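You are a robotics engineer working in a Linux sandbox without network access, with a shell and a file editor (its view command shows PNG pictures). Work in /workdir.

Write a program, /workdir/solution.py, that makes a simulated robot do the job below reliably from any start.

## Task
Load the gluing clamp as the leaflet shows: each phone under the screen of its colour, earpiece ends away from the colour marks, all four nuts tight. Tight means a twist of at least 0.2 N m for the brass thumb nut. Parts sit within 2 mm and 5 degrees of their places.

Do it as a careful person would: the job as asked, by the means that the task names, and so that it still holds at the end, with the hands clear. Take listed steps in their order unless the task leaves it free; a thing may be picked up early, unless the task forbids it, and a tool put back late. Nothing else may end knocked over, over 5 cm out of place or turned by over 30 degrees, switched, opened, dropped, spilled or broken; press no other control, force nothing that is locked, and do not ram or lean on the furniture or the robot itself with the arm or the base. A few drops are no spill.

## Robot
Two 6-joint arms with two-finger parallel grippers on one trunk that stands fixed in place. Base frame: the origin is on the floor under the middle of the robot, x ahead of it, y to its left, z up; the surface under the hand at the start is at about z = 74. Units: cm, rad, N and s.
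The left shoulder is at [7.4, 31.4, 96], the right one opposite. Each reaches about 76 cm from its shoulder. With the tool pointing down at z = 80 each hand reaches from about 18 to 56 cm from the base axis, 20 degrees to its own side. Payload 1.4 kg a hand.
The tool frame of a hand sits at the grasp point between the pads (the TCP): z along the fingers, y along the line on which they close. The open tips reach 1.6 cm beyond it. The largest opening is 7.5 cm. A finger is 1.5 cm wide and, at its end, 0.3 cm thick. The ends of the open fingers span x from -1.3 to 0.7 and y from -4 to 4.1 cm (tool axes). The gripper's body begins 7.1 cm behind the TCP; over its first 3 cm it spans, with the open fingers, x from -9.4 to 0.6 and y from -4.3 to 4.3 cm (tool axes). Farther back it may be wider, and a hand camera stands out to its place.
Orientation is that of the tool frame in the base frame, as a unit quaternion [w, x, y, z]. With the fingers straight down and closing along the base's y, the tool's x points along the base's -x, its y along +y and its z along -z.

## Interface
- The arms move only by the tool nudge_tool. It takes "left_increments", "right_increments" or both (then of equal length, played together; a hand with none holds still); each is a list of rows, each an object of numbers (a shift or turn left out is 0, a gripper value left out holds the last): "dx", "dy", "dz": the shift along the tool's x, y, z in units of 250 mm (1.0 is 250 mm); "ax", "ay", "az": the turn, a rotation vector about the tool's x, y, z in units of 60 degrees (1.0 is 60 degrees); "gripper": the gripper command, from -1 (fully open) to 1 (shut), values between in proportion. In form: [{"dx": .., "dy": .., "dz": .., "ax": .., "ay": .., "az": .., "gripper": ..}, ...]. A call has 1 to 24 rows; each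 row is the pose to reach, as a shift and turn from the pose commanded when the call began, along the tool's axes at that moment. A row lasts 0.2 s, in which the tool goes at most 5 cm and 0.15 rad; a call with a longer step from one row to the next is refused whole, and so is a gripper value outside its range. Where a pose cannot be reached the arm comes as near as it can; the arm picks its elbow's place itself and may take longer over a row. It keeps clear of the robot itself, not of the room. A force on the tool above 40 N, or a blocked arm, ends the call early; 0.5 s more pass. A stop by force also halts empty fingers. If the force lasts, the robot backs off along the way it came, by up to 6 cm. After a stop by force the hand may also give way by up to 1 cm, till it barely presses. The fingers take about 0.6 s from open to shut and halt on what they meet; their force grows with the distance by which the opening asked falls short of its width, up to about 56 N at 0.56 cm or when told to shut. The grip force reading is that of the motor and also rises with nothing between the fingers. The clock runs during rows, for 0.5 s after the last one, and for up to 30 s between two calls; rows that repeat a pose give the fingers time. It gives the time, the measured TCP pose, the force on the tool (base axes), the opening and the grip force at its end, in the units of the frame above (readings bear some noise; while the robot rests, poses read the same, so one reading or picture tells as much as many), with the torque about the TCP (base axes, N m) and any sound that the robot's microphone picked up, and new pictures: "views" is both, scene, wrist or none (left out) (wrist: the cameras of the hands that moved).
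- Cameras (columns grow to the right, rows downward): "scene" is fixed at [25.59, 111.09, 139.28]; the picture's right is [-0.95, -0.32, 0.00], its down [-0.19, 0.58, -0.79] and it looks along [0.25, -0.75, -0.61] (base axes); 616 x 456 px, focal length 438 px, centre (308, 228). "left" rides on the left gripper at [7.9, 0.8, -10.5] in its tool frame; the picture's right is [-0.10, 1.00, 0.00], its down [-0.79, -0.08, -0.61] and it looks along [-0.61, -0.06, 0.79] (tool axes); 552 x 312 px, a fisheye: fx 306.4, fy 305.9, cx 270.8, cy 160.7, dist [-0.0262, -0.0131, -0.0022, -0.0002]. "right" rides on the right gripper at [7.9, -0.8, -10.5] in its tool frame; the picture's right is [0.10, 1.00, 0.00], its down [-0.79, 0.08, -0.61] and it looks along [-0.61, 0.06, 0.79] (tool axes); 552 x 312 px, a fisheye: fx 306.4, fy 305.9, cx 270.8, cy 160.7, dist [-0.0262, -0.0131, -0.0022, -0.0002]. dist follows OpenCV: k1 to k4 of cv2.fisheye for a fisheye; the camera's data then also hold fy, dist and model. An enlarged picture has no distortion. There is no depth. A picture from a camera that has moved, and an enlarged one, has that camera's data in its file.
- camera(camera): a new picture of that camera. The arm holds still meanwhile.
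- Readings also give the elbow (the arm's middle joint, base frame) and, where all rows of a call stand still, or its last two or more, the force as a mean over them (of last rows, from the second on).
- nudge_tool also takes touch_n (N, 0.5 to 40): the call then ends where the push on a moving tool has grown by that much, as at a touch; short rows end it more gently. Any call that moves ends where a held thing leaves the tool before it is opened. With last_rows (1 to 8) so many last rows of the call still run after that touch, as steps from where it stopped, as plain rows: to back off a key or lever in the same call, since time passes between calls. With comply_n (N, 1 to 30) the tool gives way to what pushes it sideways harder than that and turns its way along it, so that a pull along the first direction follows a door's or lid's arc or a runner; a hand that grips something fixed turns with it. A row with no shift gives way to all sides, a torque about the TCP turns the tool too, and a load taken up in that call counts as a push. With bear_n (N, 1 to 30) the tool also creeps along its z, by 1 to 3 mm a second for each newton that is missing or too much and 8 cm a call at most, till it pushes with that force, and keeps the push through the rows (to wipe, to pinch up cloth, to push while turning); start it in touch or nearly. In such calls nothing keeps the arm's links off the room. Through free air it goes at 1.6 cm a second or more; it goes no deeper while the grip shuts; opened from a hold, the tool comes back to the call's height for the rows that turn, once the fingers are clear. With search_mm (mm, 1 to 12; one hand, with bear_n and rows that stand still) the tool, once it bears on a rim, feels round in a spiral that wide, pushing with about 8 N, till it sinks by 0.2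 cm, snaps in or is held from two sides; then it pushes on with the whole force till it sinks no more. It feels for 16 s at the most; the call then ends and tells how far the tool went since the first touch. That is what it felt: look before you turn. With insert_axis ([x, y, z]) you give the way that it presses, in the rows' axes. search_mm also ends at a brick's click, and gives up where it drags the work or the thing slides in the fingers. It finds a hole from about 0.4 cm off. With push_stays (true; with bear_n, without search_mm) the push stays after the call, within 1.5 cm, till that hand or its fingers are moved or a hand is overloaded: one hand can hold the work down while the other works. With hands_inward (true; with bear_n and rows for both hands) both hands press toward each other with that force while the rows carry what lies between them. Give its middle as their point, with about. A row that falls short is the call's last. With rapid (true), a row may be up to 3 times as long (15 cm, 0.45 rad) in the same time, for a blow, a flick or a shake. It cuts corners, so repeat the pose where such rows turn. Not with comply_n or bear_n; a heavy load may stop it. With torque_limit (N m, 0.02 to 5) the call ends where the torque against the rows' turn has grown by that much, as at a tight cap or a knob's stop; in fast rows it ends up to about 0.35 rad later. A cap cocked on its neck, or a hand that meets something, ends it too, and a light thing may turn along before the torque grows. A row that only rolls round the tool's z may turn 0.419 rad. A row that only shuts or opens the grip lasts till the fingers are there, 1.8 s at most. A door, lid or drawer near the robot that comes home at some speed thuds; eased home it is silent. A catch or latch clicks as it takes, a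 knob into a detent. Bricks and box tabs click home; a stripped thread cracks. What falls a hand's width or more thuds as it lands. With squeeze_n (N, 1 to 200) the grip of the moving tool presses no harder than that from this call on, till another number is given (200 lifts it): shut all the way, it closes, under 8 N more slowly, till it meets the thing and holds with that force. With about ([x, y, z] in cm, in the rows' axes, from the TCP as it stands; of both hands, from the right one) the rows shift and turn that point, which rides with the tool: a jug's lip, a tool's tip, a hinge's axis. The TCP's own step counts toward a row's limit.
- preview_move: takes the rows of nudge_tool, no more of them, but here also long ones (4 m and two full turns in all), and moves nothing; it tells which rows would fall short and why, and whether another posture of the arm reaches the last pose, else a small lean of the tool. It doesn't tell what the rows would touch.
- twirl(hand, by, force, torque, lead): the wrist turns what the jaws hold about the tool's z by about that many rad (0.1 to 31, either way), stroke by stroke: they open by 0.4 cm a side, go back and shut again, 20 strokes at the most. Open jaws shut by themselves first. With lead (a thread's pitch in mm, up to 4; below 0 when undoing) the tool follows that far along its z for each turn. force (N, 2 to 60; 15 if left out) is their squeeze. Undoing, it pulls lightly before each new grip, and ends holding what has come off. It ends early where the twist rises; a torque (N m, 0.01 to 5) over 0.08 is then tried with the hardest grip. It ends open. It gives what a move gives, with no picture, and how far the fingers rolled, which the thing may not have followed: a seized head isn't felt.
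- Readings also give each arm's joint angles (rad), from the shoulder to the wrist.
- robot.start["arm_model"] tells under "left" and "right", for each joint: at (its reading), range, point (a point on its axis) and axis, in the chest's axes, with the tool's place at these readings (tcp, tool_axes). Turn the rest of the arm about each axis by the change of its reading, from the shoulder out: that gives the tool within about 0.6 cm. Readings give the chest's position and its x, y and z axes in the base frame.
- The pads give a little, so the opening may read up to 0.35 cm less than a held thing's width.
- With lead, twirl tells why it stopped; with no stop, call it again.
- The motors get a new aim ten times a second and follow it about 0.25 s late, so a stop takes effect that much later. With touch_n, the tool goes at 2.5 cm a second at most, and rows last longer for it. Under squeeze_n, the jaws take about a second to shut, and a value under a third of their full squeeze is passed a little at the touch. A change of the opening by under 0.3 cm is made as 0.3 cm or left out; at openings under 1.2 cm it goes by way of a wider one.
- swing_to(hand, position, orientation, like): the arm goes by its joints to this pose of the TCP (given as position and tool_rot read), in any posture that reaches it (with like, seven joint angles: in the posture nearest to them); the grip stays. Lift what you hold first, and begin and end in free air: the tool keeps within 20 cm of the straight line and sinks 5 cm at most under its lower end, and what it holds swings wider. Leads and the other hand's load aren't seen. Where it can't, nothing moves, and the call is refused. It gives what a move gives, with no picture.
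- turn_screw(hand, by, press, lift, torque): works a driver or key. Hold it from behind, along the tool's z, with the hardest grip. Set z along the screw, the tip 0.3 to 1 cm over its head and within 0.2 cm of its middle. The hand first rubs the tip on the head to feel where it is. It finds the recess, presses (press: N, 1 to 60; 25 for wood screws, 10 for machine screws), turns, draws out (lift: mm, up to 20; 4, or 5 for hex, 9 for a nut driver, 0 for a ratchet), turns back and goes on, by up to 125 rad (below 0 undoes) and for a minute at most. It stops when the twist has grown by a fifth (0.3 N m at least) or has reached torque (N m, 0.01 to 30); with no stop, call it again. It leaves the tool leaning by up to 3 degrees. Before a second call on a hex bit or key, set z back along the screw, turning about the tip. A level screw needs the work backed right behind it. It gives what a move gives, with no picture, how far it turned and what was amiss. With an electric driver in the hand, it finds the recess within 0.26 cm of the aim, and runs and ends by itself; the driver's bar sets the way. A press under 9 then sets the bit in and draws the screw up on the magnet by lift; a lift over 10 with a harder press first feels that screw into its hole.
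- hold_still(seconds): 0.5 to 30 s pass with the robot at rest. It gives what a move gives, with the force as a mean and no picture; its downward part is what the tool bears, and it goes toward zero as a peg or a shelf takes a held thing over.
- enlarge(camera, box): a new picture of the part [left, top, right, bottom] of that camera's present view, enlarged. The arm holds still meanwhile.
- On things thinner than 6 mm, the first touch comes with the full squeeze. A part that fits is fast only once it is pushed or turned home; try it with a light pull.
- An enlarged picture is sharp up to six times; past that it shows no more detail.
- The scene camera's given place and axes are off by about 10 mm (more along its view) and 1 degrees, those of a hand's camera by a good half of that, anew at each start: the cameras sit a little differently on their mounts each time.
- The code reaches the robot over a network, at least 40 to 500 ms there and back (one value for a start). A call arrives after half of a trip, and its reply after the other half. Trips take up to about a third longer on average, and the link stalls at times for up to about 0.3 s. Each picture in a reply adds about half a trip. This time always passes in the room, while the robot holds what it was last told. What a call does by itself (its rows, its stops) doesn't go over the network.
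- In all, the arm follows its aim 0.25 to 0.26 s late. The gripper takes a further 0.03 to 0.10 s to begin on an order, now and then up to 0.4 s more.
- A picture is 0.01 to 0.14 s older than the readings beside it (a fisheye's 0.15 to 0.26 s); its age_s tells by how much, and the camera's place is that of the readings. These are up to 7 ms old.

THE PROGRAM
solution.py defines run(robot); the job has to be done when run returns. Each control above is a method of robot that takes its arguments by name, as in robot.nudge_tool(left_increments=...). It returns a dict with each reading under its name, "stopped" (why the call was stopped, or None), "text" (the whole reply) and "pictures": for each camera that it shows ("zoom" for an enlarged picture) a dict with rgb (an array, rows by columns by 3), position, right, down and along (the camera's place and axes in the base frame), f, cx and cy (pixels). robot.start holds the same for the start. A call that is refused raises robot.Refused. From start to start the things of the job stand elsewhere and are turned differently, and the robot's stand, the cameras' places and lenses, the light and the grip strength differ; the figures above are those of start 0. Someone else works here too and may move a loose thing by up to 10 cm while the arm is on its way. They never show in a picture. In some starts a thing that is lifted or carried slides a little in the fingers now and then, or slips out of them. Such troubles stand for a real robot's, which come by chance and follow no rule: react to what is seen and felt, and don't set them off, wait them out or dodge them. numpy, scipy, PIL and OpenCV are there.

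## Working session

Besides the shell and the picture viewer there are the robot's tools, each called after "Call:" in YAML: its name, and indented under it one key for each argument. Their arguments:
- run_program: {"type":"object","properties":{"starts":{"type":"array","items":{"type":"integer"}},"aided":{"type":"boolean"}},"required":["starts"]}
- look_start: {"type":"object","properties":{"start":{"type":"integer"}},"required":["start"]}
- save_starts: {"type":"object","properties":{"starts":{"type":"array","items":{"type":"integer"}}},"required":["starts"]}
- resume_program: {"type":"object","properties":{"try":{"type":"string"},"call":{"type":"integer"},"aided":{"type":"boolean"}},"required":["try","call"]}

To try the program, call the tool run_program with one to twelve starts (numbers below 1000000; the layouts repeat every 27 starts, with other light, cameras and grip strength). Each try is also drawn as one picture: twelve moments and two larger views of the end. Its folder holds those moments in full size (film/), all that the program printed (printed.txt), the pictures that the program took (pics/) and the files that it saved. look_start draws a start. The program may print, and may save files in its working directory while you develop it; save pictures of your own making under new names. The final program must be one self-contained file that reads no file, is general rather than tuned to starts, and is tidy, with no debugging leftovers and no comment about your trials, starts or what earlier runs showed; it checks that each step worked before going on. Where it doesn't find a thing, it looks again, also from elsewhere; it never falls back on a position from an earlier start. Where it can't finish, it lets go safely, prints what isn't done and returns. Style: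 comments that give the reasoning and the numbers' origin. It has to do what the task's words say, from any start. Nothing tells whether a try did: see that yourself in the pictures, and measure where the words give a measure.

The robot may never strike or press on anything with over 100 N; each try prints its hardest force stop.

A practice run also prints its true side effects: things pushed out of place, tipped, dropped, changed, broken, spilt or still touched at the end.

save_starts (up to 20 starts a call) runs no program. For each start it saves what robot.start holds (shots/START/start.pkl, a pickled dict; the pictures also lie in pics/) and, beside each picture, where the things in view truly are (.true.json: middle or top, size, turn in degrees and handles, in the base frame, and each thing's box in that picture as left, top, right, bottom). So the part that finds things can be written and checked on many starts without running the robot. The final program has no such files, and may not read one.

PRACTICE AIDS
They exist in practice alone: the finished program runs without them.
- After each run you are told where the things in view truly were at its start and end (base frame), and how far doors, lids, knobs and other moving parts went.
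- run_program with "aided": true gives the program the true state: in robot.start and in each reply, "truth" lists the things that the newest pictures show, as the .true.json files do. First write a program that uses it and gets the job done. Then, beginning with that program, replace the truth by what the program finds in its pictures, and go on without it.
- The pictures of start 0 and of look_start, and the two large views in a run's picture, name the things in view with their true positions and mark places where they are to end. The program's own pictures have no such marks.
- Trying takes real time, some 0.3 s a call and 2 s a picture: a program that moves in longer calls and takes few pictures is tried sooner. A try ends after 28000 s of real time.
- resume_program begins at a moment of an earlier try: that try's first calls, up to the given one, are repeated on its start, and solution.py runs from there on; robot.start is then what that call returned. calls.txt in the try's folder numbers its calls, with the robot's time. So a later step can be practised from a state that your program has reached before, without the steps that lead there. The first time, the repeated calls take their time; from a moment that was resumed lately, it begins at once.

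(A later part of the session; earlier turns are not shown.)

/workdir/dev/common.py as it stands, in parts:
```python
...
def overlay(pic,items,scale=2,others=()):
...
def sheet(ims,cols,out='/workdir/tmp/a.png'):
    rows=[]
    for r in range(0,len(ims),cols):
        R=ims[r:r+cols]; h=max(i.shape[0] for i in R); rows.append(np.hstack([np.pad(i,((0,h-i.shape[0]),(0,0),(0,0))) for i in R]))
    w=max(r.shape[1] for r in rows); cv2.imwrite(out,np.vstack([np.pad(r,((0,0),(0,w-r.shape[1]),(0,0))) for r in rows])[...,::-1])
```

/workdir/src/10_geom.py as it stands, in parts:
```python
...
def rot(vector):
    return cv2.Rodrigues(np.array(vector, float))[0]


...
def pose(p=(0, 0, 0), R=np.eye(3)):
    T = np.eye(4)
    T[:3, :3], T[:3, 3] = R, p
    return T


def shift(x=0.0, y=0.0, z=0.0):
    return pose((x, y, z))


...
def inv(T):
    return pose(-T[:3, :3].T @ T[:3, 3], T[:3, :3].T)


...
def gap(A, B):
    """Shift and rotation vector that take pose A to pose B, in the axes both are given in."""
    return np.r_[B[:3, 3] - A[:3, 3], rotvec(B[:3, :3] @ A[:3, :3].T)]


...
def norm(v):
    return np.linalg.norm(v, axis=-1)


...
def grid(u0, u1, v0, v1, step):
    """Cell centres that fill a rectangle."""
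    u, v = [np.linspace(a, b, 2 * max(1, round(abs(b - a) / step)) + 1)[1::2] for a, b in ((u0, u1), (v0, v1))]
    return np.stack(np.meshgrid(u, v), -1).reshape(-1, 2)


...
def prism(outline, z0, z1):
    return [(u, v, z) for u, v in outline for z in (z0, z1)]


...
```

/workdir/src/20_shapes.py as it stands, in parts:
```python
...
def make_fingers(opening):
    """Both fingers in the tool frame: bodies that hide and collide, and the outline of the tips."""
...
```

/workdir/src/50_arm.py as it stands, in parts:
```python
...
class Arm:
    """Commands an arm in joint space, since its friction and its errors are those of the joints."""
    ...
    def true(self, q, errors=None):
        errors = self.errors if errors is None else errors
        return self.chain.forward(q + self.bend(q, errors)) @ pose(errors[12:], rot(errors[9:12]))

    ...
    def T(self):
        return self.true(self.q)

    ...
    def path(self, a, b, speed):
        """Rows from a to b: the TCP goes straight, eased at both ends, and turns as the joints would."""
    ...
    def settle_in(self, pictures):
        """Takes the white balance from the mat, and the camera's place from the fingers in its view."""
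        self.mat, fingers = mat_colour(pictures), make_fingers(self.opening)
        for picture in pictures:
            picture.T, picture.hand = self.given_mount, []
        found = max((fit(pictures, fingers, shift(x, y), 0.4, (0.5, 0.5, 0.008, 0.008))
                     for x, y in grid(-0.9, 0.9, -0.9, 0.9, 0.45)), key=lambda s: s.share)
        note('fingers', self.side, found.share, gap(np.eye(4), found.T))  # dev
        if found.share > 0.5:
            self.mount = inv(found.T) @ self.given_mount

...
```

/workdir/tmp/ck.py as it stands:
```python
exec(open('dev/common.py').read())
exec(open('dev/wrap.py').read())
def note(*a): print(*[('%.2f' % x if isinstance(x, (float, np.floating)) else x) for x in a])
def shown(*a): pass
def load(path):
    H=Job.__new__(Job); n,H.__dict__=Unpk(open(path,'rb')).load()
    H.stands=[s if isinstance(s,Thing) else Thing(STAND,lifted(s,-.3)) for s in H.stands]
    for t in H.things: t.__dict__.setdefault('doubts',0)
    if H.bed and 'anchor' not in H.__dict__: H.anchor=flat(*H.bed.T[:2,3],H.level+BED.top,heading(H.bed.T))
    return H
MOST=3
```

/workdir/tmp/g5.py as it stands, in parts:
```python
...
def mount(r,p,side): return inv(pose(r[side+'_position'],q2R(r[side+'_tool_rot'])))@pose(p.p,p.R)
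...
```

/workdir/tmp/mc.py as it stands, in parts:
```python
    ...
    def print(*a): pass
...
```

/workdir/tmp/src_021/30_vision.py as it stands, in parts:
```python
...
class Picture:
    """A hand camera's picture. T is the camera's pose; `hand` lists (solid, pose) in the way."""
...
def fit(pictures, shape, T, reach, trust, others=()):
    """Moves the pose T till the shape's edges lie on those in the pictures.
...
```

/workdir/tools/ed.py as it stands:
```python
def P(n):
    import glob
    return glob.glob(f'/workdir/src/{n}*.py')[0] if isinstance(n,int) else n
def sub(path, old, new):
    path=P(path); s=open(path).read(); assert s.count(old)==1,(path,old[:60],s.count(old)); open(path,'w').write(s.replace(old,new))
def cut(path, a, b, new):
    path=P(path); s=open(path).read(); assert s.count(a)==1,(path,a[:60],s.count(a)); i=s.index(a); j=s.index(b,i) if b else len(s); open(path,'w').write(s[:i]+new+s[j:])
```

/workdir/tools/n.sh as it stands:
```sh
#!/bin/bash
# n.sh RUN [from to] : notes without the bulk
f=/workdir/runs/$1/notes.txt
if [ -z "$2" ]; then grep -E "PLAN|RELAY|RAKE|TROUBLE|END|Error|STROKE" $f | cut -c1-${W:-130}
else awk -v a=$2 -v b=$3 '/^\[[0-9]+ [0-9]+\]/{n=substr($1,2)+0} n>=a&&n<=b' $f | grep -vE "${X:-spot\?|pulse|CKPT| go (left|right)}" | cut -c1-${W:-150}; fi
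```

View /workdir/tmp/a.png

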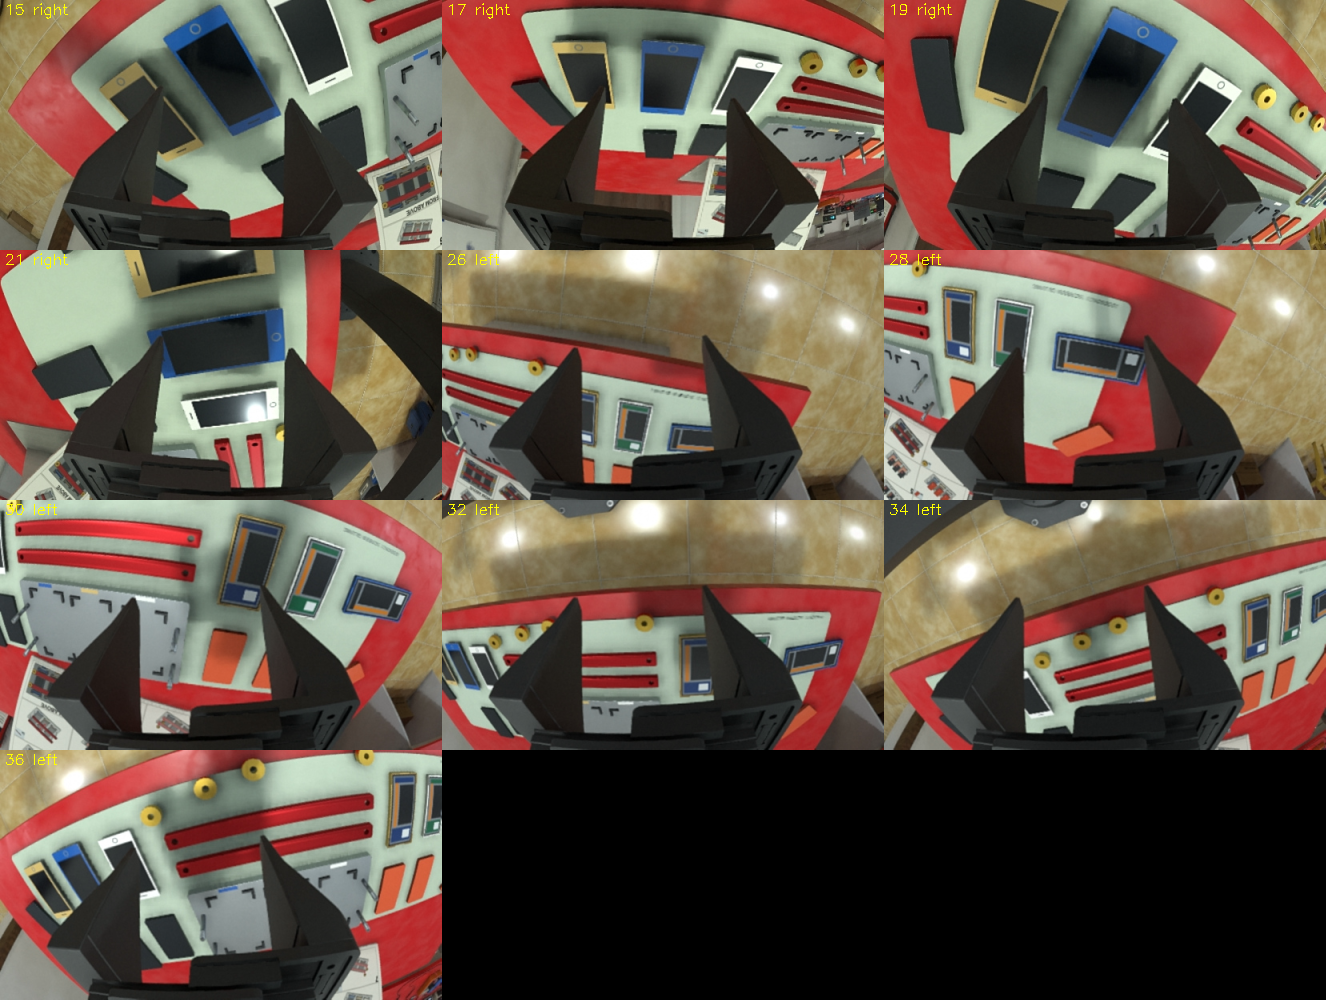

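```bash
cd /workdir && cat > tmp/mount.py <<'E'
exec(open('tmp/ck.py').read())
import sys
def pics(run,side):
    L=pickle.load(open(f'runs/{run}/log.pkl','rb'))
    st=L[0][2]; out=[]
    start=dict(st,pictures={k:dict(p,rgb=cv2.imdecode(p['png'],1)) for k,p in L[0][3].items()})
    class R: pass
    r=R(); r.start=start
    arm=Arm(r,side)
    for i,(n,k,rep,p) in enumerate(L[:60]):
        if n=='camera' and k['camera']==side and len(out)<6:
            out.append(Picture(dict(p[side],rgb=cv2.imdecode(p[side]['png'],1))))
            op=[L[j][2][side+'_opening'] for j in range(i) if side+'_opening' in L[j][2]][-1]
    for p in out: p.T,p.hand=arm.given_mount,[]
    return arm,out,op
if __name__=='__main__':
    arm,P,op=pics(sys.argv[1],sys.argv[2]); F=make_fingers(op)
    t=time.time()
    res=[(fit(P,F,shift(x,y,z),0.4,(0.5,0.5,0.008,0.008)),(x,y,z)) for x,y in grid(-2.25,2.25,-2.25,2.25,0.45) for z in (0,)]
    print(time.time()-t)
    for s,g in sorted(res,key=lambda r:-r[0].share)[:12]: print('%.2f'%s.share,np.array(g),gap(np.eye(4),s.T))
    s=max(res,key=lambda r:r[0].share)[0]
    sheet([overlay(p,[(F,s.T)]) for p in P[:2]],2)
E
timeout 500 python3 tmp/mount.py 029_start66 left
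```

```text
3.981167793273926
0.87 [ 0.68 -1.57  0.00] [ 1.23 -1.11  0.60  0.00  0.00  0.00]
0.87 [ 1.12 -1.57  0.00] [ 1.23 -1.11  0.60  0.00  0.00  0.00]
0.87 [ 0.68 -1.12  0.00] [ 1.23 -1.11  0.60  0.00  0.00  0.00]
0.87 [ 1.12 -1.12  0.00] [ 1.23 -1.11  0.60  0.00  0.00  0.00]
0.87 [ 1.58 -1.12  0.00] [ 1.23 -1.11  0.60  0.00  0.00  0.00]
0.87 [ 2.03 -1.12  0.00] [ 1.23 -1.11  0.59  0.00  0.00  0.00]
0.87 [ 1.12 -0.68  0.00] [ 1.23 -1.11  0.60  0.00  0.00  0.00]
0.57 [-0.68 -1.12  0.00] [ 0.82 -1.11  0.02  0.00 -0.01 -0.00]
0.55 [-0.23 -1.12  0.00] [ 0.87 -1.12  0.09  0.00 -0.01 -0.00]
0.55 [ 0.23 -1.12  0.00] [ 0.92 -1.12  0.15  0.00 -0.01 -0.00]
0.49 [ 2.03 -0.68  0.00] [ 1.77 -0.62 -0.55 -0.00 -0.00  0.01]
0.49 [ 1.58 -0.68  0.00] [ 1.76 -0.63 -0.52 -0.00 -0.00  0.01]
```

```bash
cd /workdir && cat > tmp/mount2.py <<'E'
__name__='x'
exec(open('tmp/mount.py').read())
rng=np.random.default_rng(1)
def search(P,F):
    trust=(0.5,0.5,0.008,0.008)
    found=max((fit(P,F,shift(x,y),0.4,trust) for x,y in grid(-2.2,2.2,-2.2,2.2,0.55)),key=lambda s:s.share)
    return max([found]+[fit(P,F,shift(*d)@pose(found.T[:3,3]),0.4,trust) for d in 0.6*np.vstack([np.eye(3),-np.eye(3)])],key=lambda s:s.share)
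for run in sorted(glob.glob('runs/029_start*'))[int(sys.argv[1])::2]:
  for side in ('left','right'):
    arm,P,op=pics(run[5:],side); F=make_fingers(op)
    s=search(P,F); true=inv(s.T)@arm.given_mount
    out=[]
    for k in range(3):
        d=rng.normal(0,1,3)*(0.9,0.9,1.2)
        G=true@pose(d,rot(rng.normal(0,0.006,3)))
        for p in P: p.T=G
        s2=search(P,F); out.append('%s %.2f e%.2f'%(d.round(1),s2.share,norm((inv(s2.T)@G-true)[:3,3])))
    print(run[9:],side,'%.2f'%s.share,gap(np.eye(4),s.T)[:3],*out,flush=True)
E
(timeout 560 python3 tmp/mount2.py 0 > tmp/o0.txt & timeout 560 python3 tmp/mount2.py 1 > tmp/o1.txt; wait); cat tmp/o0.txt tmp/o1.txt
```

```text
start28 left 0.93 [ 0.11  0.03 -0.61] [0.30 0.70 0.40] 0.93 e0.06 [-0.50  0.50  0.40] 0.93 e0.05 [-0.70 -0.10 -0.60] 0.93 e0.07
start28 right 0.95 [ 0.55 -0.34 -1.74] [-0.70 -0.20  0.00] 0.96 e0.03 [-2.40 -1.70 -0.20] 0.95 e0.02 [ 1.90 -1.00 -0.50] 0.95 e0.09
start30 left 0.94 [ 0.86 -0.11 -0.96] [-0.50 -1.50  0.20] 0.94 e0.04 [-0.10 -0.90 -0.10] 0.94 e0.03 [0.50 0.80 0.40] 0.93 e0.07
start30 right 0.86 [-0.12 -0.56  0.85] [ 0.80 -1.00  1.10] 0.86 e0.10 [ 0.00  0.20 -1.20] 0.86 e0.10 [ 0.20  0.70 -2.00] 0.86 e0.09
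start32 left 0.95 [ 0.68 -0.27 -0.88] [-0.70  0.70  0.30] 0.95 e0.02 [-0.10 -0.40  0.90] 0.95 e0.05 [ 0.80  0.60 -0.80] 0.95 e0.07
start32 right 0.96 [ 0.29 -0.41 -0.09] [ 0.80  0.20 -0.10] 0.96 e0.08 [-0.10  0.00 -1.70] 0.96 e0.03 [-0.10  0.60  1.50] 0.96 e0.04
start35 left 0.89 [ 0.54  0.76 -0.54] [ 1.60 -0.10 -0.80] 0.89 e0.05 [ 0.00  0.00 -0.90] 0.89 e0.01 [ 1.40 -1.40 -3.00] 0.89 e0.21
start35 right 0.94 [ 0.49  0.57 -0.10] [-1.10  0.50 -1.00] 0.94 e0.10 [-0.40  0.30 -0.20] 0.94 e0.11 [ 0.00 -1.00 -1.30] 0.94 e0.04
start39 left 0.93 [-0.32  0.08  0.39] [ 0.50 -0.40 -0.30] 0.93 e0.06 [ 0.80 -0.50 -1.30] 0.93 e0.03 [-1.10  0.10 -2.60] 0.92 e0.07
start39 right 0.94 [ 0.32 -0.04  0.59] [-0.60  0.20  0.80] 0.94 e0.14 [-0.50 -0.10 -0.10] 0.94 e0.02 [-1.50  0.70 -0.70] 0.94 e0.06
start66 left 0.87 [ 1.23 -1.11  0.60] [ 0.40  0.10 -1.10] 0.87 e0.17 [-0.70  0.10 -1.90] 0.87 e0.01 [ 0.90 -2.40  0.10] 0.87 e0.14
start66 right 0.92 [0.63 0.42 0.39] [ 0.50 -1.00  2.20] 0.92 e0.04 [-0.60 -0.00 -1.50] 0.92 e0.04 [ 0.50 -0.60 -0.30] 0.92 e0.11
start29 left 0.90 [-0.24 -0.28  0.48] [0.30 0.70 0.40] 0.91 e0.11 [-0.50  0.50  0.40] 0.90 e0.02 [-0.70 -0.10 -0.60] 0.90 e0.02
start29 right 0.92 [ 0.38 -0.17  0.13] [-0.70 -0.20  0.00] 0.92 e0.08 [-2.40 -1.70 -0.20] 0.92 e0.04 [ 1.90 -1.00 -0.50] 0.93 e0.07
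start31 left 0.96 [ 0.43 -0.05 -0.66] [-0.50 -1.50  0.20] 0.96 e0.08 [-0.10 -0.90 -0.10] 0.96 e0.01 [0.50 0.80 0.40] 0.96 e0.05
start31 right 0.93 [-0.35  0.19  0.59] [ 0.80 -1.00  1.10] 0.93 e0.09 [ 0.00  0.20 -1.20] 0.93 e0.07 [ 0.20  0.70 -2.00] 0.54 e2.20
start33 left 0.93 [-0.38  0.04  0.33] [-0.70  0.70  0.30] 0.93 e0.06 [-0.10 -0.40  0.90] 0.93 e0.10 [ 0.80  0.60 -0.80] 0.93 e0.03
start33 right 0.94 [ 0.34 -0.30 -0.51] [ 0.80  0.20 -0.10] 0.94 e0.07 [-0.10  0.00 -1.70] 0.94 e0.03 [-0.10  0.60  1.50] 0.94 e0.03
start38 left 0.90 [-0.34 -0.16  1.32] [ 1.60 -0.10 -0.80] 0.90 e0.02 [ 0.00  0.00 -0.90] 0.90 e0.08 [ 1.40 -1.40 -3.00] 0.90 e0.18
start38 right 0.91 [ 0.01  0.04 -0.33] [-1.10  0.50 -1.00] 0.92 e0.01 [-0.40  0.30 -0.20] 0.92 e0.03 [ 0.00 -1.00 -1.30] 0.91 e0.08
start40 left 0.89 [-0.21 -0.09 -0.35] [ 0.50 -0.40 -0.30] 0.89 e0.06 [ 0.80 -0.50 -1.30] 0.89 e0.02 [-1.10  0.10 -2.60] 0.52 e3.28
start40 right 0.95 [ 0.13  0.23 -0.01] [-0.60  0.20  0.80] 0.95 e0.14 [-0.50 -0.10 -0.10] 0.95 e0.02 [-1.50  0.70 -0.70] 0.95 e0.07
start93 left 0.92 [-0.56 -0.25  0.69] [ 0.40  0.10 -1.10] 0.92 e0.18 [-0.70  0.10 -1.90] 0.92 e0.03 [ 0.90 -2.40  0.10] 0.92 e0.16
start93 right 0.89 [ 0.08 -0.19 -0.94] [ 0.50 -1.00  2.20] 0.89 e0.09 [-0.60 -0.00 -1.50] 0.89 e0.09 [ 0.50 -0.60 -0.30] 0.89 e0.04
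```

```bash
cd /workdir && python3 - <<'E'
import sys
sys.path.insert(0,'tools')
from ed import *
sub(50,'''        found = max((fit(pictures, fingers, shift(x, y), 0.4, (0.5, 0.5, 0.008, 0.008))
                     for x, y in grid(-0.9, 0.9, -0.9, 0.9, 0.45)), key=lambda s: s.share)
''','''        # The camera's given place is off by about 0.6 cm along each axis; the search covers four times that.
        trust, shifts = (0.5, 0.5, 0.008, 0.008), prism(grid(-2.2, 2.2, -2.2, 2.2, 0.55), -0.9, 0.9)
        found = max((fit(pictures, fingers, pose(p), 0.4, trust) for p in shifts), key=lambda s: s.share)
        found = max((found, fit(pictures, fingers, pose(found.T[:3, 3]), 0.2, trust)), key=lambda s: s.share)
''')
E
cat > tmp/mount3.py <<'E'
__name__='x'
exec(open('tmp/mount.py').read())
rng=np.random.default_rng(1)
for run in sorted(glob.glob('runs/029_start*'))[int(sys.argv[1])::2]:
  for side in ('left','right'):
    arm,P,op=pics(run[5:],side); arm.opening=op
    def note(*a): global sh; sh=a[2]
    arm.settle_in(P); true=arm.mount; s0=sh; g=gap(np.eye(4),arm.given_mount@inv(true))
    out=[]
    for k in range(3):
        d=rng.normal(0,1,3)*(0.9,0.9,1.2)
        arm.given_mount=true@pose(d,rot(rng.normal(0,0.006,3)))
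        arm.settle_in(P); out.append('%s %.2f e%.2f'%(d.round(1),sh,norm((arm.mount-true)[:3,3])))
    print(run[9:],side,'%.2f'%s0,g[:3],*out,flush=True)
E
(timeout 570 python3 tmp/mount3.py 0 > tmp/o0.txt & timeout 570 python3 tmp/mount3.py 1 > tmp/o1.txt; wait); cat tmp/o0.txt tmp/o1.txt
```

```text
start28 left 0.93 [ 0.11  0.03 -0.61] [0.30 0.70 0.40] 0.93 e0.06 [-0.50  0.50  0.40] 0.93 e0.05 [-0.70 -0.10 -0.60] 0.93 e0.07
start28 right 0.95 [ 0.55 -0.34 -1.74] [-0.70 -0.20  0.00] 0.95 e0.03 [-2.40 -1.70 -0.20] 0.51 e1.02 [ 1.90 -1.00 -0.50] 0.96 e0.10
start30 left 0.94 [ 0.86 -0.11 -0.96] [-0.50 -1.50  0.20] 0.94 e0.04 [-0.10 -0.90 -0.10] 0.94 e0.03 [0.50 0.80 0.40] 0.93 e0.07
start30 right 0.86 [-0.12 -0.56  0.85] [ 0.80 -1.00  1.10] 0.87 e0.09 [ 0.00  0.20 -1.20] 0.86 e0.10 [ 0.20  0.70 -2.00] 0.86 e0.09
start32 left 0.95 [ 0.68 -0.27 -0.88] [-0.70  0.70  0.30] 0.95 e0.03 [-0.10 -0.40  0.90] 0.95 e0.03 [ 0.80  0.60 -0.80] 0.95 e0.07
start32 right 0.96 [ 0.29 -0.41 -0.09] [ 0.80  0.20 -0.10] 0.96 e0.08 [-0.10  0.00 -1.70] 0.96 e0.04 [-0.10  0.60  1.50] 0.96 e0.04
start35 left 0.89 [ 0.54  0.76 -0.54] [ 1.60 -0.10 -0.80] 0.89 e0.05 [ 0.00  0.00 -0.90] 0.89 e0.00 [ 1.40 -1.40 -3.00] 0.89 e0.21
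start35 right 0.94 [ 0.49  0.57 -0.10] [-1.10  0.50 -1.00] 0.94 e0.10 [-0.40  0.30 -0.20] 0.94 e0.11 [ 0.00 -1.00 -1.30] 0.94 e0.03
start39 left 0.93 [-0.32  0.08  0.39] [ 0.50 -0.40 -0.30] 0.93 e0.05 [ 0.80 -0.50 -1.30] 0.93 e0.03 [-1.10  0.10 -2.60] 0.92 e0.07
start39 right 0.94 [ 0.32 -0.04  0.59] [-0.60  0.20  0.80] 0.94 e0.14 [-0.50 -0.10 -0.10] 0.94 e0.01 [-1.50  0.70 -0.70] 0.94 e0.07
start66 left 0.87 [ 1.23 -1.11  0.59] [ 0.40  0.10 -1.10] 0.87 e0.17 [-0.70  0.10 -1.90] 0.87 e0.02 [ 0.90 -2.40  0.10] 0.88 e0.14
start66 right 0.92 [0.63 0.42 0.39] [ 0.50 -1.00  2.20] 0.92 e0.04 [-0.60 -0.00 -1.50] 0.92 e0.04 [ 0.50 -0.60 -0.30] 0.92 e0.12
start29 left 0.91 [-0.24 -0.29  0.48] [0.30 0.70 0.40] 0.91 e0.12 [-0.50  0.50  0.40] 0.90 e0.02 [-0.70 -0.10 -0.60] 0.90 e0.02
start29 right 0.92 [ 0.39 -0.17  0.13] [-0.70 -0.20  0.00] 0.92 e0.08 [-2.40 -1.70 -0.20] 0.49 e0.08 [ 1.90 -1.00 -0.50] 0.92 e0.07
start31 left 0.96 [ 0.43 -0.05 -0.66] [-0.50 -1.50  0.20] 0.96 e0.08 [-0.10 -0.90 -0.10] 0.96 e0.01 [0.50 0.80 0.40] 0.96 e0.06
start31 right 0.94 [-0.35  0.19  0.59] [ 0.80 -1.00  1.10] 0.93 e0.10 [ 0.00  0.20 -1.20] 0.93 e0.08 [ 0.20  0.70 -2.00] 0.93 e0.06
start33 left 0.93 [-0.38  0.04  0.33] [-0.70  0.70  0.30] 0.93 e0.07 [-0.10 -0.40  0.90] 0.93 e0.10 [ 0.80  0.60 -0.80] 0.93 e0.04
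start33 right 0.94 [ 0.34 -0.31 -0.51] [ 0.80  0.20 -0.10] 0.94 e0.07 [-0.10  0.00 -1.70] 0.94 e0.04 [-0.10  0.60  1.50] 0.94 e0.04
start38 left 0.90 [-0.35 -0.16  1.32] [ 1.60 -0.10 -0.80] 0.90 e0.03 [ 0.00  0.00 -0.90] 0.90 e0.08 [ 1.40 -1.40 -3.00] 0.90 e0.17
start38 right 0.91 [ 0.01  0.04 -0.33] [-1.10  0.50 -1.00] 0.92 e0.01 [-0.40  0.30 -0.20] 0.92 e0.03 [ 0.00 -1.00 -1.30] 0.91 e0.08
start40 left 0.89 [-0.21 -0.09 -0.35] [ 0.50 -0.40 -0.30] 0.89 e0.06 [ 0.80 -0.50 -1.30] 0.89 e0.02 [-1.10  0.10 -2.60] 0.89 e0.08
start40 right 0.95 [ 0.13  0.23 -0.00] [-0.60  0.20  0.80] 0.95 e0.14 [-0.50 -0.10 -0.10] 0.95 e0.03 [-1.50  0.70 -0.70] 0.95 e0.07
start93 left 0.92 [-0.56 -0.25  0.69] [ 0.40  0.10 -1.10] 0.92 e0.18 [-0.70  0.10 -1.90] 0.92 e0.03 [ 0.90 -2.40  0.10] 0.92 e0.16
start93 right 0.89 [ 0.08 -0.19 -0.94] [ 0.50 -1.00  2.20] 0.89 e0.09 [-0.60 -0.00 -1.50] 0.89 e0.09 [ 0.50 -0.60 -0.30] 0.89 e0.03
```

```bash
cd /workdir && W=150 tools/n.sh 029_start39 | tail -32; grep -nE "INSPECT|LAGS|PULL|FELL|far bar" runs/029_start39/notes.txt | tail -42 | cut -c1-150
```

```text
[492 793] RAKE left pad [64.79 60.88 74.84] 138.99 by [-6.91 -6.04  0.02  0.03  0.06 33.36] from [ 0.00 -3.90 -0.60] 11 43.00
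[507 835] PLAN pad [56.58 54.41 74.52] to [ 0.00 -8.40  1.72] hold [ 0.18 -0.00  0.78] 34.00 roll 0.26
[542 888] RELAY right platen [63.57 -6.58 74.67] to [46.92 -5.57 75.87] 1.03 hold [-2.18  0.00  0.78] 34.00
[568 930] PLAN platen [46.87 -5.71 75.88] to [0.00 8.40 2.52] hold [-1.37  0.00  0.92] 23.00 roll 0.07
[595 973] RELAY right platen [ 66.29 -14.38  74.83] to [46.92 -5.57 75.87] 1.03 hold [-1.68  0.00  0.78] 34.00
[619 1012] PLAN platen [46.97 -5.63 75.88] to [0.00 0.00 2.52] hold [-1.37  0.00  0.92] 23.00 roll 0.38
[653 1065] RELAY right platen [ 54.24 -32.11  74.52] to [46.92 -5.57 75.87] 1.03 hold [-1.65  0.00  1.00] 0.00
[674 1104] PLAN platen [46.92 -5.64 75.95] to [ 0.00 -8.40  2.52] hold [-0.68  0.00  0.78] 34.00 roll 0.28
[713 1166] PLAN bar [49.11 15.46 74.99] to [-3.60  0.00  3.52] hold [-1.43  0.00  0.82] 23.00 roll 3.26
[864 1409] PLAN bar [44.51 15.42 74.87] to [3.60 0.00 3.52] hold [-0.26  0.00  0.75] 29.00 roll 5.44
[917 1509] PLAN nut [37.78 13.71 75.13] to [ 3.60 13.30  5.70] hold [-0.71 -0.19  0.67] 16.00 roll 0.00
[957 1579] PLAN nut [39.39  7.26 75.41] to [  3.60 -13.30   5.70] hold [-1.16  0.00  0.39] 39.00 roll 0.00
[1000 1649] PLAN nut [37.42 28.81 75.42] to [-3.60 13.30  5.70] hold [-0.57  0.00  0.70] 8.00 roll 0.00
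[1034 1702] PLAN nut [40.84 -0.01 75.10] to [ -3.60 -13.30   5.70] hold [-0.87  0.00  0.62] 23.00 roll 0.00
[1036 1707] PLAN nut [41.42 -6.08 75.75] to [ -3.60 -13.30   5.70] hold [-0.84 -0.23  0.62] 23.00 roll 0.00
[1070 1761] RELAY left nut [55.81  3.25 81.36] to [44.04 14.94 75.68] 8.41 hold [-0.76  0.44  0.62] 23.00
[1088 1789] RELAY left nut [62.94  4.30 81.30] to [42.73 23.85 75.65] 35.50 hold [-0.82  0.82  0.39] 39.00
[1106 1819] RELAY left nut [51.94 29.57 81.26] to [45.35  6.04 75.72] -76.33 hold [-0.28 -0.28  0.70] 0.00
[1125 1850] RELAY left nut [59.06 30.62 81.21] to [40.64 34.66 75.61] 22.66 hold [-0.71  0.19  0.67] 16.00
[1143 1878] RELAY left bar [53.86 16.40 79.13] to [39.91 39.60 75.20] -171.63 hold [-2.65  0.00  0.87] 16.00
[1174 1927] TROUBLE no hold is found for the bar
[1182 1940] TROUBLE no hold is found for the bar
[1186 1947] TROUBLE no hold is found for the bar
[1196 1966] TROUBLE no hold is found for the bar
[1200 1975] TROUBLE no hold is found for the bar
[1217 2010] TROUBLE no hold is found for the bar
[1227 2030] TROUBLE no hold is found for the bar
[1231 2039] TROUBLE no hold is found for the bar
[1241 2058] TROUBLE no hold is found for the bar
[1251 2079] TROUBLE no hold is found for the bar
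[1255 2088] TROUBLE no hold is found for the bar
[1256 2093] END real 3070 cpu 326
286:[152 315] INSPECT gold phone 0.93 0.95 1.00 298 [-0.04 -0.03 -0.00 -0.00  0.04 -0.11]
287:[152 315] INSPECT blue phone 1.00 0.96 0.92 195 [-0.05 -0.05 -0.00  0.02  0.04 -0.04]
288:[152 315] INSPECT white phone 0.94 0.97 0.94 256 [-0.02  0.02 -0.00 -0.01  0.04 -0.07]
740:[439 709] INSPECT blue screen 0.60 0.95 0.82 131 [ 0.00 -0.08 -0.00  0.01  0.01 -0.22]
741:[439 709] INSPECT white screen 0.80 0.88 0.93 163 [-0.01  0.04  0.00  0.01 -0.01  0.03]
742:[439 709] INSPECT gold screen 0.91 0.92 1.00 212 [-0.02 -0.04 -0.00 -0.01  0.01 -0.07]
948:[542 888] INSPECT pad 0.84 1.00 0.93 87 [-0.25  0.02 -0.00 -0.01 -0.00 -0.07]
949:[542 888] INSPECT pad 0.89 1.00 0.80 88 [ 0.06 -0.07 -0.00  0.01  0.00  0.05]
950:[542 888] INSPECT pad 0.64 0.99 1.00 75 [ 0.03 -0.01 -0.00  0.00  0.01  0.30]
1251:[713 1166] INSPECT platen 0.90 0.79 0.93 93 [ 0.01 -0.00 -0.00 -0.01  0.02 -0.13]
1252:[713 1166] INSPECT platen 0.58 0.54 0.82 61 [-0.01 -0.16 -0.00  0.01  0.00 -0.22]
1253:[713 1166] INSPECT platen 0.94 0.50 1.00 116 [-0.02 -0.01 -0.00  0.01  0.04 -0.22]
1376:[789 1301] far bar None None
1379:[791 1305] LAGS [5.70 1.90] [0.00 0.00 0.00 0.00 0.00 0.00]
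1385:[797 1318] PULL [-3.60 13.30  5.10] 4 16.00 [ 0.02  0.01 -0.02] 0.70
1403:[816 1340] LAGS [2.11 1.73] [-1.96  0.73 -0.22  0.07  0.49  7.36]
1409:[822 1353] PULL [-3.60 13.30  5.10] 2.61 8.00 [-0.01  0.00  0.03] 0.70
1429:[843 1378] LAGS [0.23 1.64] [-2.98  1.04 -0.21  0.10  0.32 11.24]
1435:[849 1390] PULL [ -3.60 -13.30   5.10] 1.86 29.00 [-0.10  0.07 -0.19] 0.72
1449:[864 1409] LAGS [ 0.02 -0.14] [-3.95  1.41 -0.21  0.01  0.46  7.81]
1536:[915 1507] INSPECT platen 0.88 0.56 0.40 30 [-0.01 -0.01 -0.00 -0.00 -0.00 -0.14]
1537:[915 1507] INSPECT platen 0.72 0.64 0.43 42 [-0.22 -0.21 -0.00  0.00 -0.00 -0.38]
1538:[915 1507] INSPECT platen 0.40 0.42 0.53 25 [-0.20 -0.08  0.00 -0.00 -0.00 -0.95]
1541:[917 1509] INSPECT platen 0.44 0.44 0.48 27 [-0.02 -0.04 -0.00  0.00  0.00  0.02]
1826:[1068 1758] INSPECT platen 0.83 0.53 0.43 35 [ 0.06  0.00 -0.00 -0.00 -0.00 -0.18]
1827:[1068 1758] INSPECT platen 0.61 0.61 0.39 34 [-0.21 -0.22 -0.00  0.00 -0.00 -0.38]
1828:[1068 1758] INSPECT platen 0.52 0.38 0.54 32 [-0.15 -0.10 -0.00 -0.00 -0.00 -0.73]
1831:[1070 1761] INSPECT platen 0.57 0.53 0.46 32 [-0.27 -0.06  0.00 -0.00 -0.00 -0.10]
```

```bash
cd /workdir; ls runs/029_start39 | grep -v ck_ ; ls tools tmp | tr '\n' ' '; for r in runs/02[89]_start*; do echo -n "$r: "; awk '/PLAN bar/{b=1} b&&/INSPECT/{printf "(%s s%s n%s %s)", $1, $5, $8, substr($0,match($0,/\[[ -][0-9]\.[0-9]+ +-?[0-9]\./),12)}' $r/notes.txt; echo; done | cut -c1-420
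```

```text
calls.txt
film
film.png
log.pkl
notes.txt
pics
printed.txt
seen.pkl
solution.py
tmp: O0.pkl a.png acc.py b.png b1.png b2.png b3.png b4.png band.py band2.py bar1.py bar2.py bedpar.pkl bedposes.pkl bedrep.py body.py body2.py bt.py c.png ck.py crop.py d.png e.py e1.py e2.py e3.py ends.py err12.pkl err3.pkl far.py free.py g1.py g2.py g3.py g4.py g5.py g6.py g7.py gostat.py h1.py heldstat.py k1.py k2.py k3.py k4.py lay.py lowcam.py m1.txt m2.txt mc.py mount.py mount2.py mount3.py mounts.pkl n1.py nut1.py nut2.py nutstat.py o.pkl o0.txt o1 o1.txt o12.txt o2 o2.txt o3.txt p1.txt p2.txt p9.py pics.py plan.py pol.py pol2.py pol3.py probe.py probe2.py probe3.py prof pulses.npy q1.txt q2.txt r1.py r2.txt s1.py s2.py s3.py s4.py seizestat.py src_015 src_018 src_019 src_021 t.py t1.py t2.py t3.py t4.py t5.py truth27.py v1.py v2.py  tools: build.sh calls.py ed.py land.sh lp.py mont.py n.sh ov.py plot.py raw.py tab.py runs/028_start0: ([681 s0.64 n41 [-0.15 -0.01)([681 s0.75 n48 [-0.07 -0.02)([681 s0.91 n52 [-0.08 -0.03)([841 s0.63 n39 [-0.00 -0.00)([841 s0.75 n49 [-0.07 -0.02)([841 s0.90 n52 [-0.10 -0.03)
runs/028_start10: ([654 s0.78 n51 [-0.09 -0.03)([654 s0.59 n38 [ 0.02 -0.00)([654 s0.87 n55 [-0.06 -0.04)([663 s0.80 n52 [-0.09 -0.02)([663 s0.55 n35 [ 0.03 -0.00)([663 s0.92 n58 [-0.06 -0.04)([876 s0.71 n46 [-0.10 -0.02)([876 s0.55 n35 [ 0.02 -0.00)([876 s0.85 n52 [-0.07 -0.06)
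runs/028_start11: ([585 s0.74 n74 [-0.14 -0.02)([585 s0.85 n105 [-0.09 -0.02)([585 s0.76 n69 [-0.22  0.02)([822 s0.60 n38 [-0.12 -0.01)([822 s0.74 n48 [-0.04 -0.04)([822 s0.67 n42 [ 0.04 -0.03)([870 s0.62 n40 [-0.12  0.00)([870 s0.77 n50 [-0.05 -0.01)([870 s0.77 n40 [ 0.05 -0.01)([888 s0.64 n41 [-0.12  0.00)([888 s0.75 n49 [-0.05 -0.02)([888 s0.83 n43 [ 0.05 -0.02)([958 s0.67 n37 [-0.12 -0.01)([958 s0.80 n52 [-0.05 -
runs/028_start12: ([1068 s0.80 n48 [-0.07 -0.10)([1068 s0.87 n33 [ 0.04 -0.02)([1068 s0.63 n39 [-0.18 -0.05)([1176 s0.74 n42 [-0.10 -0.10)([1176 s0.88 n38 [ 0.04 -0.02)([1176 s0.56 n36 [-0.22 -0.06)([1364 s0.82 n47 [-0.12 -0.16)([1364 s0.84 n36 [ 0.09 -0.11)([1364 s0.65 n41 [-0.19 -0.16)([1374 s0.80 n45 [-0.16 -0.16)([1374 s0.80 n36 [ 0.09 -0.09)([1374 s0.59 n37 [-0.18 -0.13)([1385 s0.80 n44 [-0.15 -0.17)([1385 s0.84
runs/028_start13: ([615 s0.55 n34 [-0.00 -0.05)([615 s0.85 n55 [-0.10 -0.03)([615 s0.81 n51 [-0.13 -0.13)([737 s0.53 n32 [-0.04 -0.05)([737 s0.72 n47 [-0.07 -0.00)([737 s0.81 n50 [-0.15 -0.12)
runs/028_start2: ([903 s0.65 n51 [-0.10 -0.00)([903 s0.83 n85 [-0.13  0.04)([903 s0.66 n57 [-0.20 -0.01)([989 s0.46 n19 [-0.01 -0.01)([989 s0.58 n36 [ 0.04  0.01)([989 s0.54 n34 [ 0.01 -0.00)([1199 s0.67 n41 [ 0.01 -0.01)([1199 s0.63 n39 [ 0.00  0.04)([1199 s0.71 n45 [ 0.03 -0.08)
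runs/028_start3: 
runs/028_start4: ([761 s0.46 n18 [-0.04 -0.03)([761 s0.92 n56 [-0.08 -0.07)([761 s0.50 n32 [-0.14 -0.02)([787 s0.50 n25 [ 0.02 -0.02)([787 s0.87 n52 [-0.04 -0.02)([787 s0.53 n34 [-0.15  0.00)([890 s0.67 n39 [ 0.01 -0.03)([890 s0.82 n47 [-0.07 -0.07)([890 s0.55 n36 [-0.18 -0.00)([929 s0.56 n34 [-0.19 -0.05)([929 s0.81 n48 [-0.07 -0.08)([929 s0.53 n33 [ 0.02 -0.00)
runs/028_start6: ([766 s0.86 n30 [-0.07 -0.02)([766 s0.84 n51 [ 0.00 -0.09)([766 s0.45 n28 [-0.01 -0.01)([793 s0.85 n41 [ 0.07 -0.03)([793 s0.81 n48 [ 0.00 -0.08)([793 s0.50 n31 [-0.01  0.00)([925 s0.90 n35 [ 0.05 -0.03)([925 s0.74 n46 [-0.00 -0.06)([925 s0.50 n31 [-0.02  0.01)
runs/028_start7: ([684 s0.62 n35 [-0.04 -0.02)([684 s0.83 n54 [-0.05 -0.02)([684 s0.89 n55 [-0.10 -0.06)([856 s0.59 n32 [-0.00 -0.01)([856 s0.63 n39 [-0.06 -0.05)([856 s0.92 n57 [-0.12 -0.05)
runs/028_start8: ([577 s0.80 n85 [-0.13 -0.01)([577 s0.70 n51 [-0.20 -0.00)([577 s0.79 n64 [-0.07 -0.06)([619 s0.86 n56 [-0.09 -0.02)([619 s0.63 n37 [-0.19 -0.01)([619 s0.97 n56 [ 0.00 -0.06)([748 s0.80 n52 [-0.10 -0.01)([748 s0.57 n31 [-0.01 -0.01)([748 s0.98 n55 [ 0.01 -0.05)([837 s0.80 n52 [-0.09  0.00)([837 s0.72 n41 [-0.21 -0.02)([837 s0.98 n56 [ 0.01 -0.05)
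runs/028_start9: ([624 s0.86 n54 [-0.11 -0.02)([624 s0.60 n36 [ 0.06 -0.00)([624 s0.78 n45 [ 0.00 -0.01)([787 s0.85 n55 [-0.07 -0.02)([787 s0.73 n47 [-0.09 -0.01)([787 s0.81 n48 [-0.05 -0.02)
runs/029_start28: ([638 s0.98 n53 [-0.04  0.01)([638 s1.00 n75 [-0.02 -0.06)([638 s0.86 n72 [-0.02 -0.01)([789 s0.86 n50 [-0.04  0.03)([789 s0.96 n70 [-0.02 -0.06)([789 s0.71 n60 [-0.01 -0.01)
runs/029_start29: ([886 s0.88 n43 [ 0.02 -0.03)([886 s0.61 n37 [ 0.02  0.03)([886 s0.81 n50 [ 0.01 -0.03)([963 s0.49 n28 [-0.05 -0.03)([963 s0.76 n48 [-0.11  0.01)([963 s0.53 n32 [-0.07  0.05)([1048 s0.56 n34 [-0.01 -0.01)([1048 s0.76 n48 [-0.13  0.01)([1048 s0.67 n41 [ 0.00 -0.03)
runs/029_start30: ([619 s0.75 n49 [-0.09  0.00)([619 s0.54 n22 [-0.12 -0.02)([619 s0.74 n52 [-0.04 -0.10)([671 s0.76 n47 [-0.09  0.01)([671 s0.60 n29 [-0.13 -0.03)([671 s0.77 n55 [-0.04 -0.09)([740 s0.77 n48 [-0.09  0.00)([740 s0.48 n29 [ 0.13 -0.02)([740 s0.83 n53 [-0.05 -0.09)([751 s0.77 n48 [-0.09 -0.00)([751 s0.37 n21 [ 0.09 -0.03)([751 s0.83 n55 [-0.04 -0.08)([753 s0.71 n42 [-0.03 -0.03)([761 s0.69 n45 [-0.09  0
runs/029_start31: ([787 s0.70 n54 [-0.10 -0.01)([787 s0.81 n68 [-0.04 -0.02)([787 s0.89 n93 [-0.10 -0.01)([859 s0.64 n28 [-0.10 -0.04)([859 s0.83 n50 [-0.12 -0.02)([859 s0.86 n54 [-0.09 -0.01)([1027 s0.69 n42 [-0.09 -0.02)([1027 s0.90 n53 [-0.08 -0.00)([1027 s0.77 n48 [-0.09 -0.01)
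runs/029_start32: 
runs/029_start33: ([730 s0.53 n18 [ 0.01 -0.01)([730 s0.93 n57 [ 0.01 -0.05)([730 s0.56 n35 [-0.15 -0.03)([879 s0.66 n25 [ 0.07 -0.00)([879 s0.92 n56 [ 0.02 -0.04)([879 s0.46 n28 [-0.00  0.04)
runs/029_start35: ([731 s0.72 n47 [-0.03  0.00)([731 s0.68 n43 [-0.18 -0.02)([731 s0.66 n41 [-0.15 -0.01)([895 s0.74 n48 [-0.06  0.01)([895 s0.56 n34 [ 0.03 -0.01)([895 s0.60 n35 [-0.16  0.01)
runs/029_start38: ([611 s0.72 n48 [-0.15  0.01)([611 s0.81 n86 [-0.05 -0.02)([611 s0.83 n59 [-0.01 -0.01)([679 s0.72 n41 [-0.14 -0.00)([679 s0.79 n53 [-0.02 -0.01)([679 s0.73 n45 [-0.01 -0.02)([793 s0.68 n38 [-0.14 -0.00)([793 s0.82 n53 [-0.03 -0.02)([793 s0.82 n45 [-0.01 -0.02)([867 s0.82 n46 [-0.14 -0.01)([867 s0.62 n40 [-0.04 -0.02)([867 s0.80 n44 [-0.00 -0.02)([938 s0.82 n45 [-0.14 -0.00)([938 s0.77 n50 [-0.04 -0
runs/029_start39: ([915 s0.88 n30 [-0.01 -0.01)([915 s0.72 n42 [-0.22 -0.21)([915 s0.40 n25 [-0.20 -0.08)([917 s0.44 n27 [-0.02 -0.04)([1068 s0.83 n35 [ 0.06  0.00)([1068 s0.61 n34 [-0.21 -0.22)([1068 s0.52 n32 [-0.15 -0.10)([1070 s0.57 n32 [-0.27 -0.06)
runs/029_start40: ([715 s0.59 n37 [-0.15 -0.02)([715 s0.85 n55 [-0.06  0.00)([715 s0.83 n52 [-0.12 -0.06)([863 s0.57 n36 [-0.16 -0.01)([863 s0.77 n50 [-0.06 -0.00)([863 s0.87 n55 [-0.13 -0.06)
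runs/029_start66: 
runs/029_start93: ([901 s1.00 n29 [ 0.00  0.00)([901 s0.78 n43 [-0.11 -0.09)([901 s0.71 n44 [-0.18 -0.14)([1025 s0.86 n31 [ 0.01  0.00)([1025 s0.77 n40 [-0.15 -0.11)([1025 s0.76 n48 [-0.21 -0.13)
```

```bash
cd /workdir && python3 tools/ov.py 029_start39 2 1.4 915 917 1068 1070
```

```text
(no output)
```

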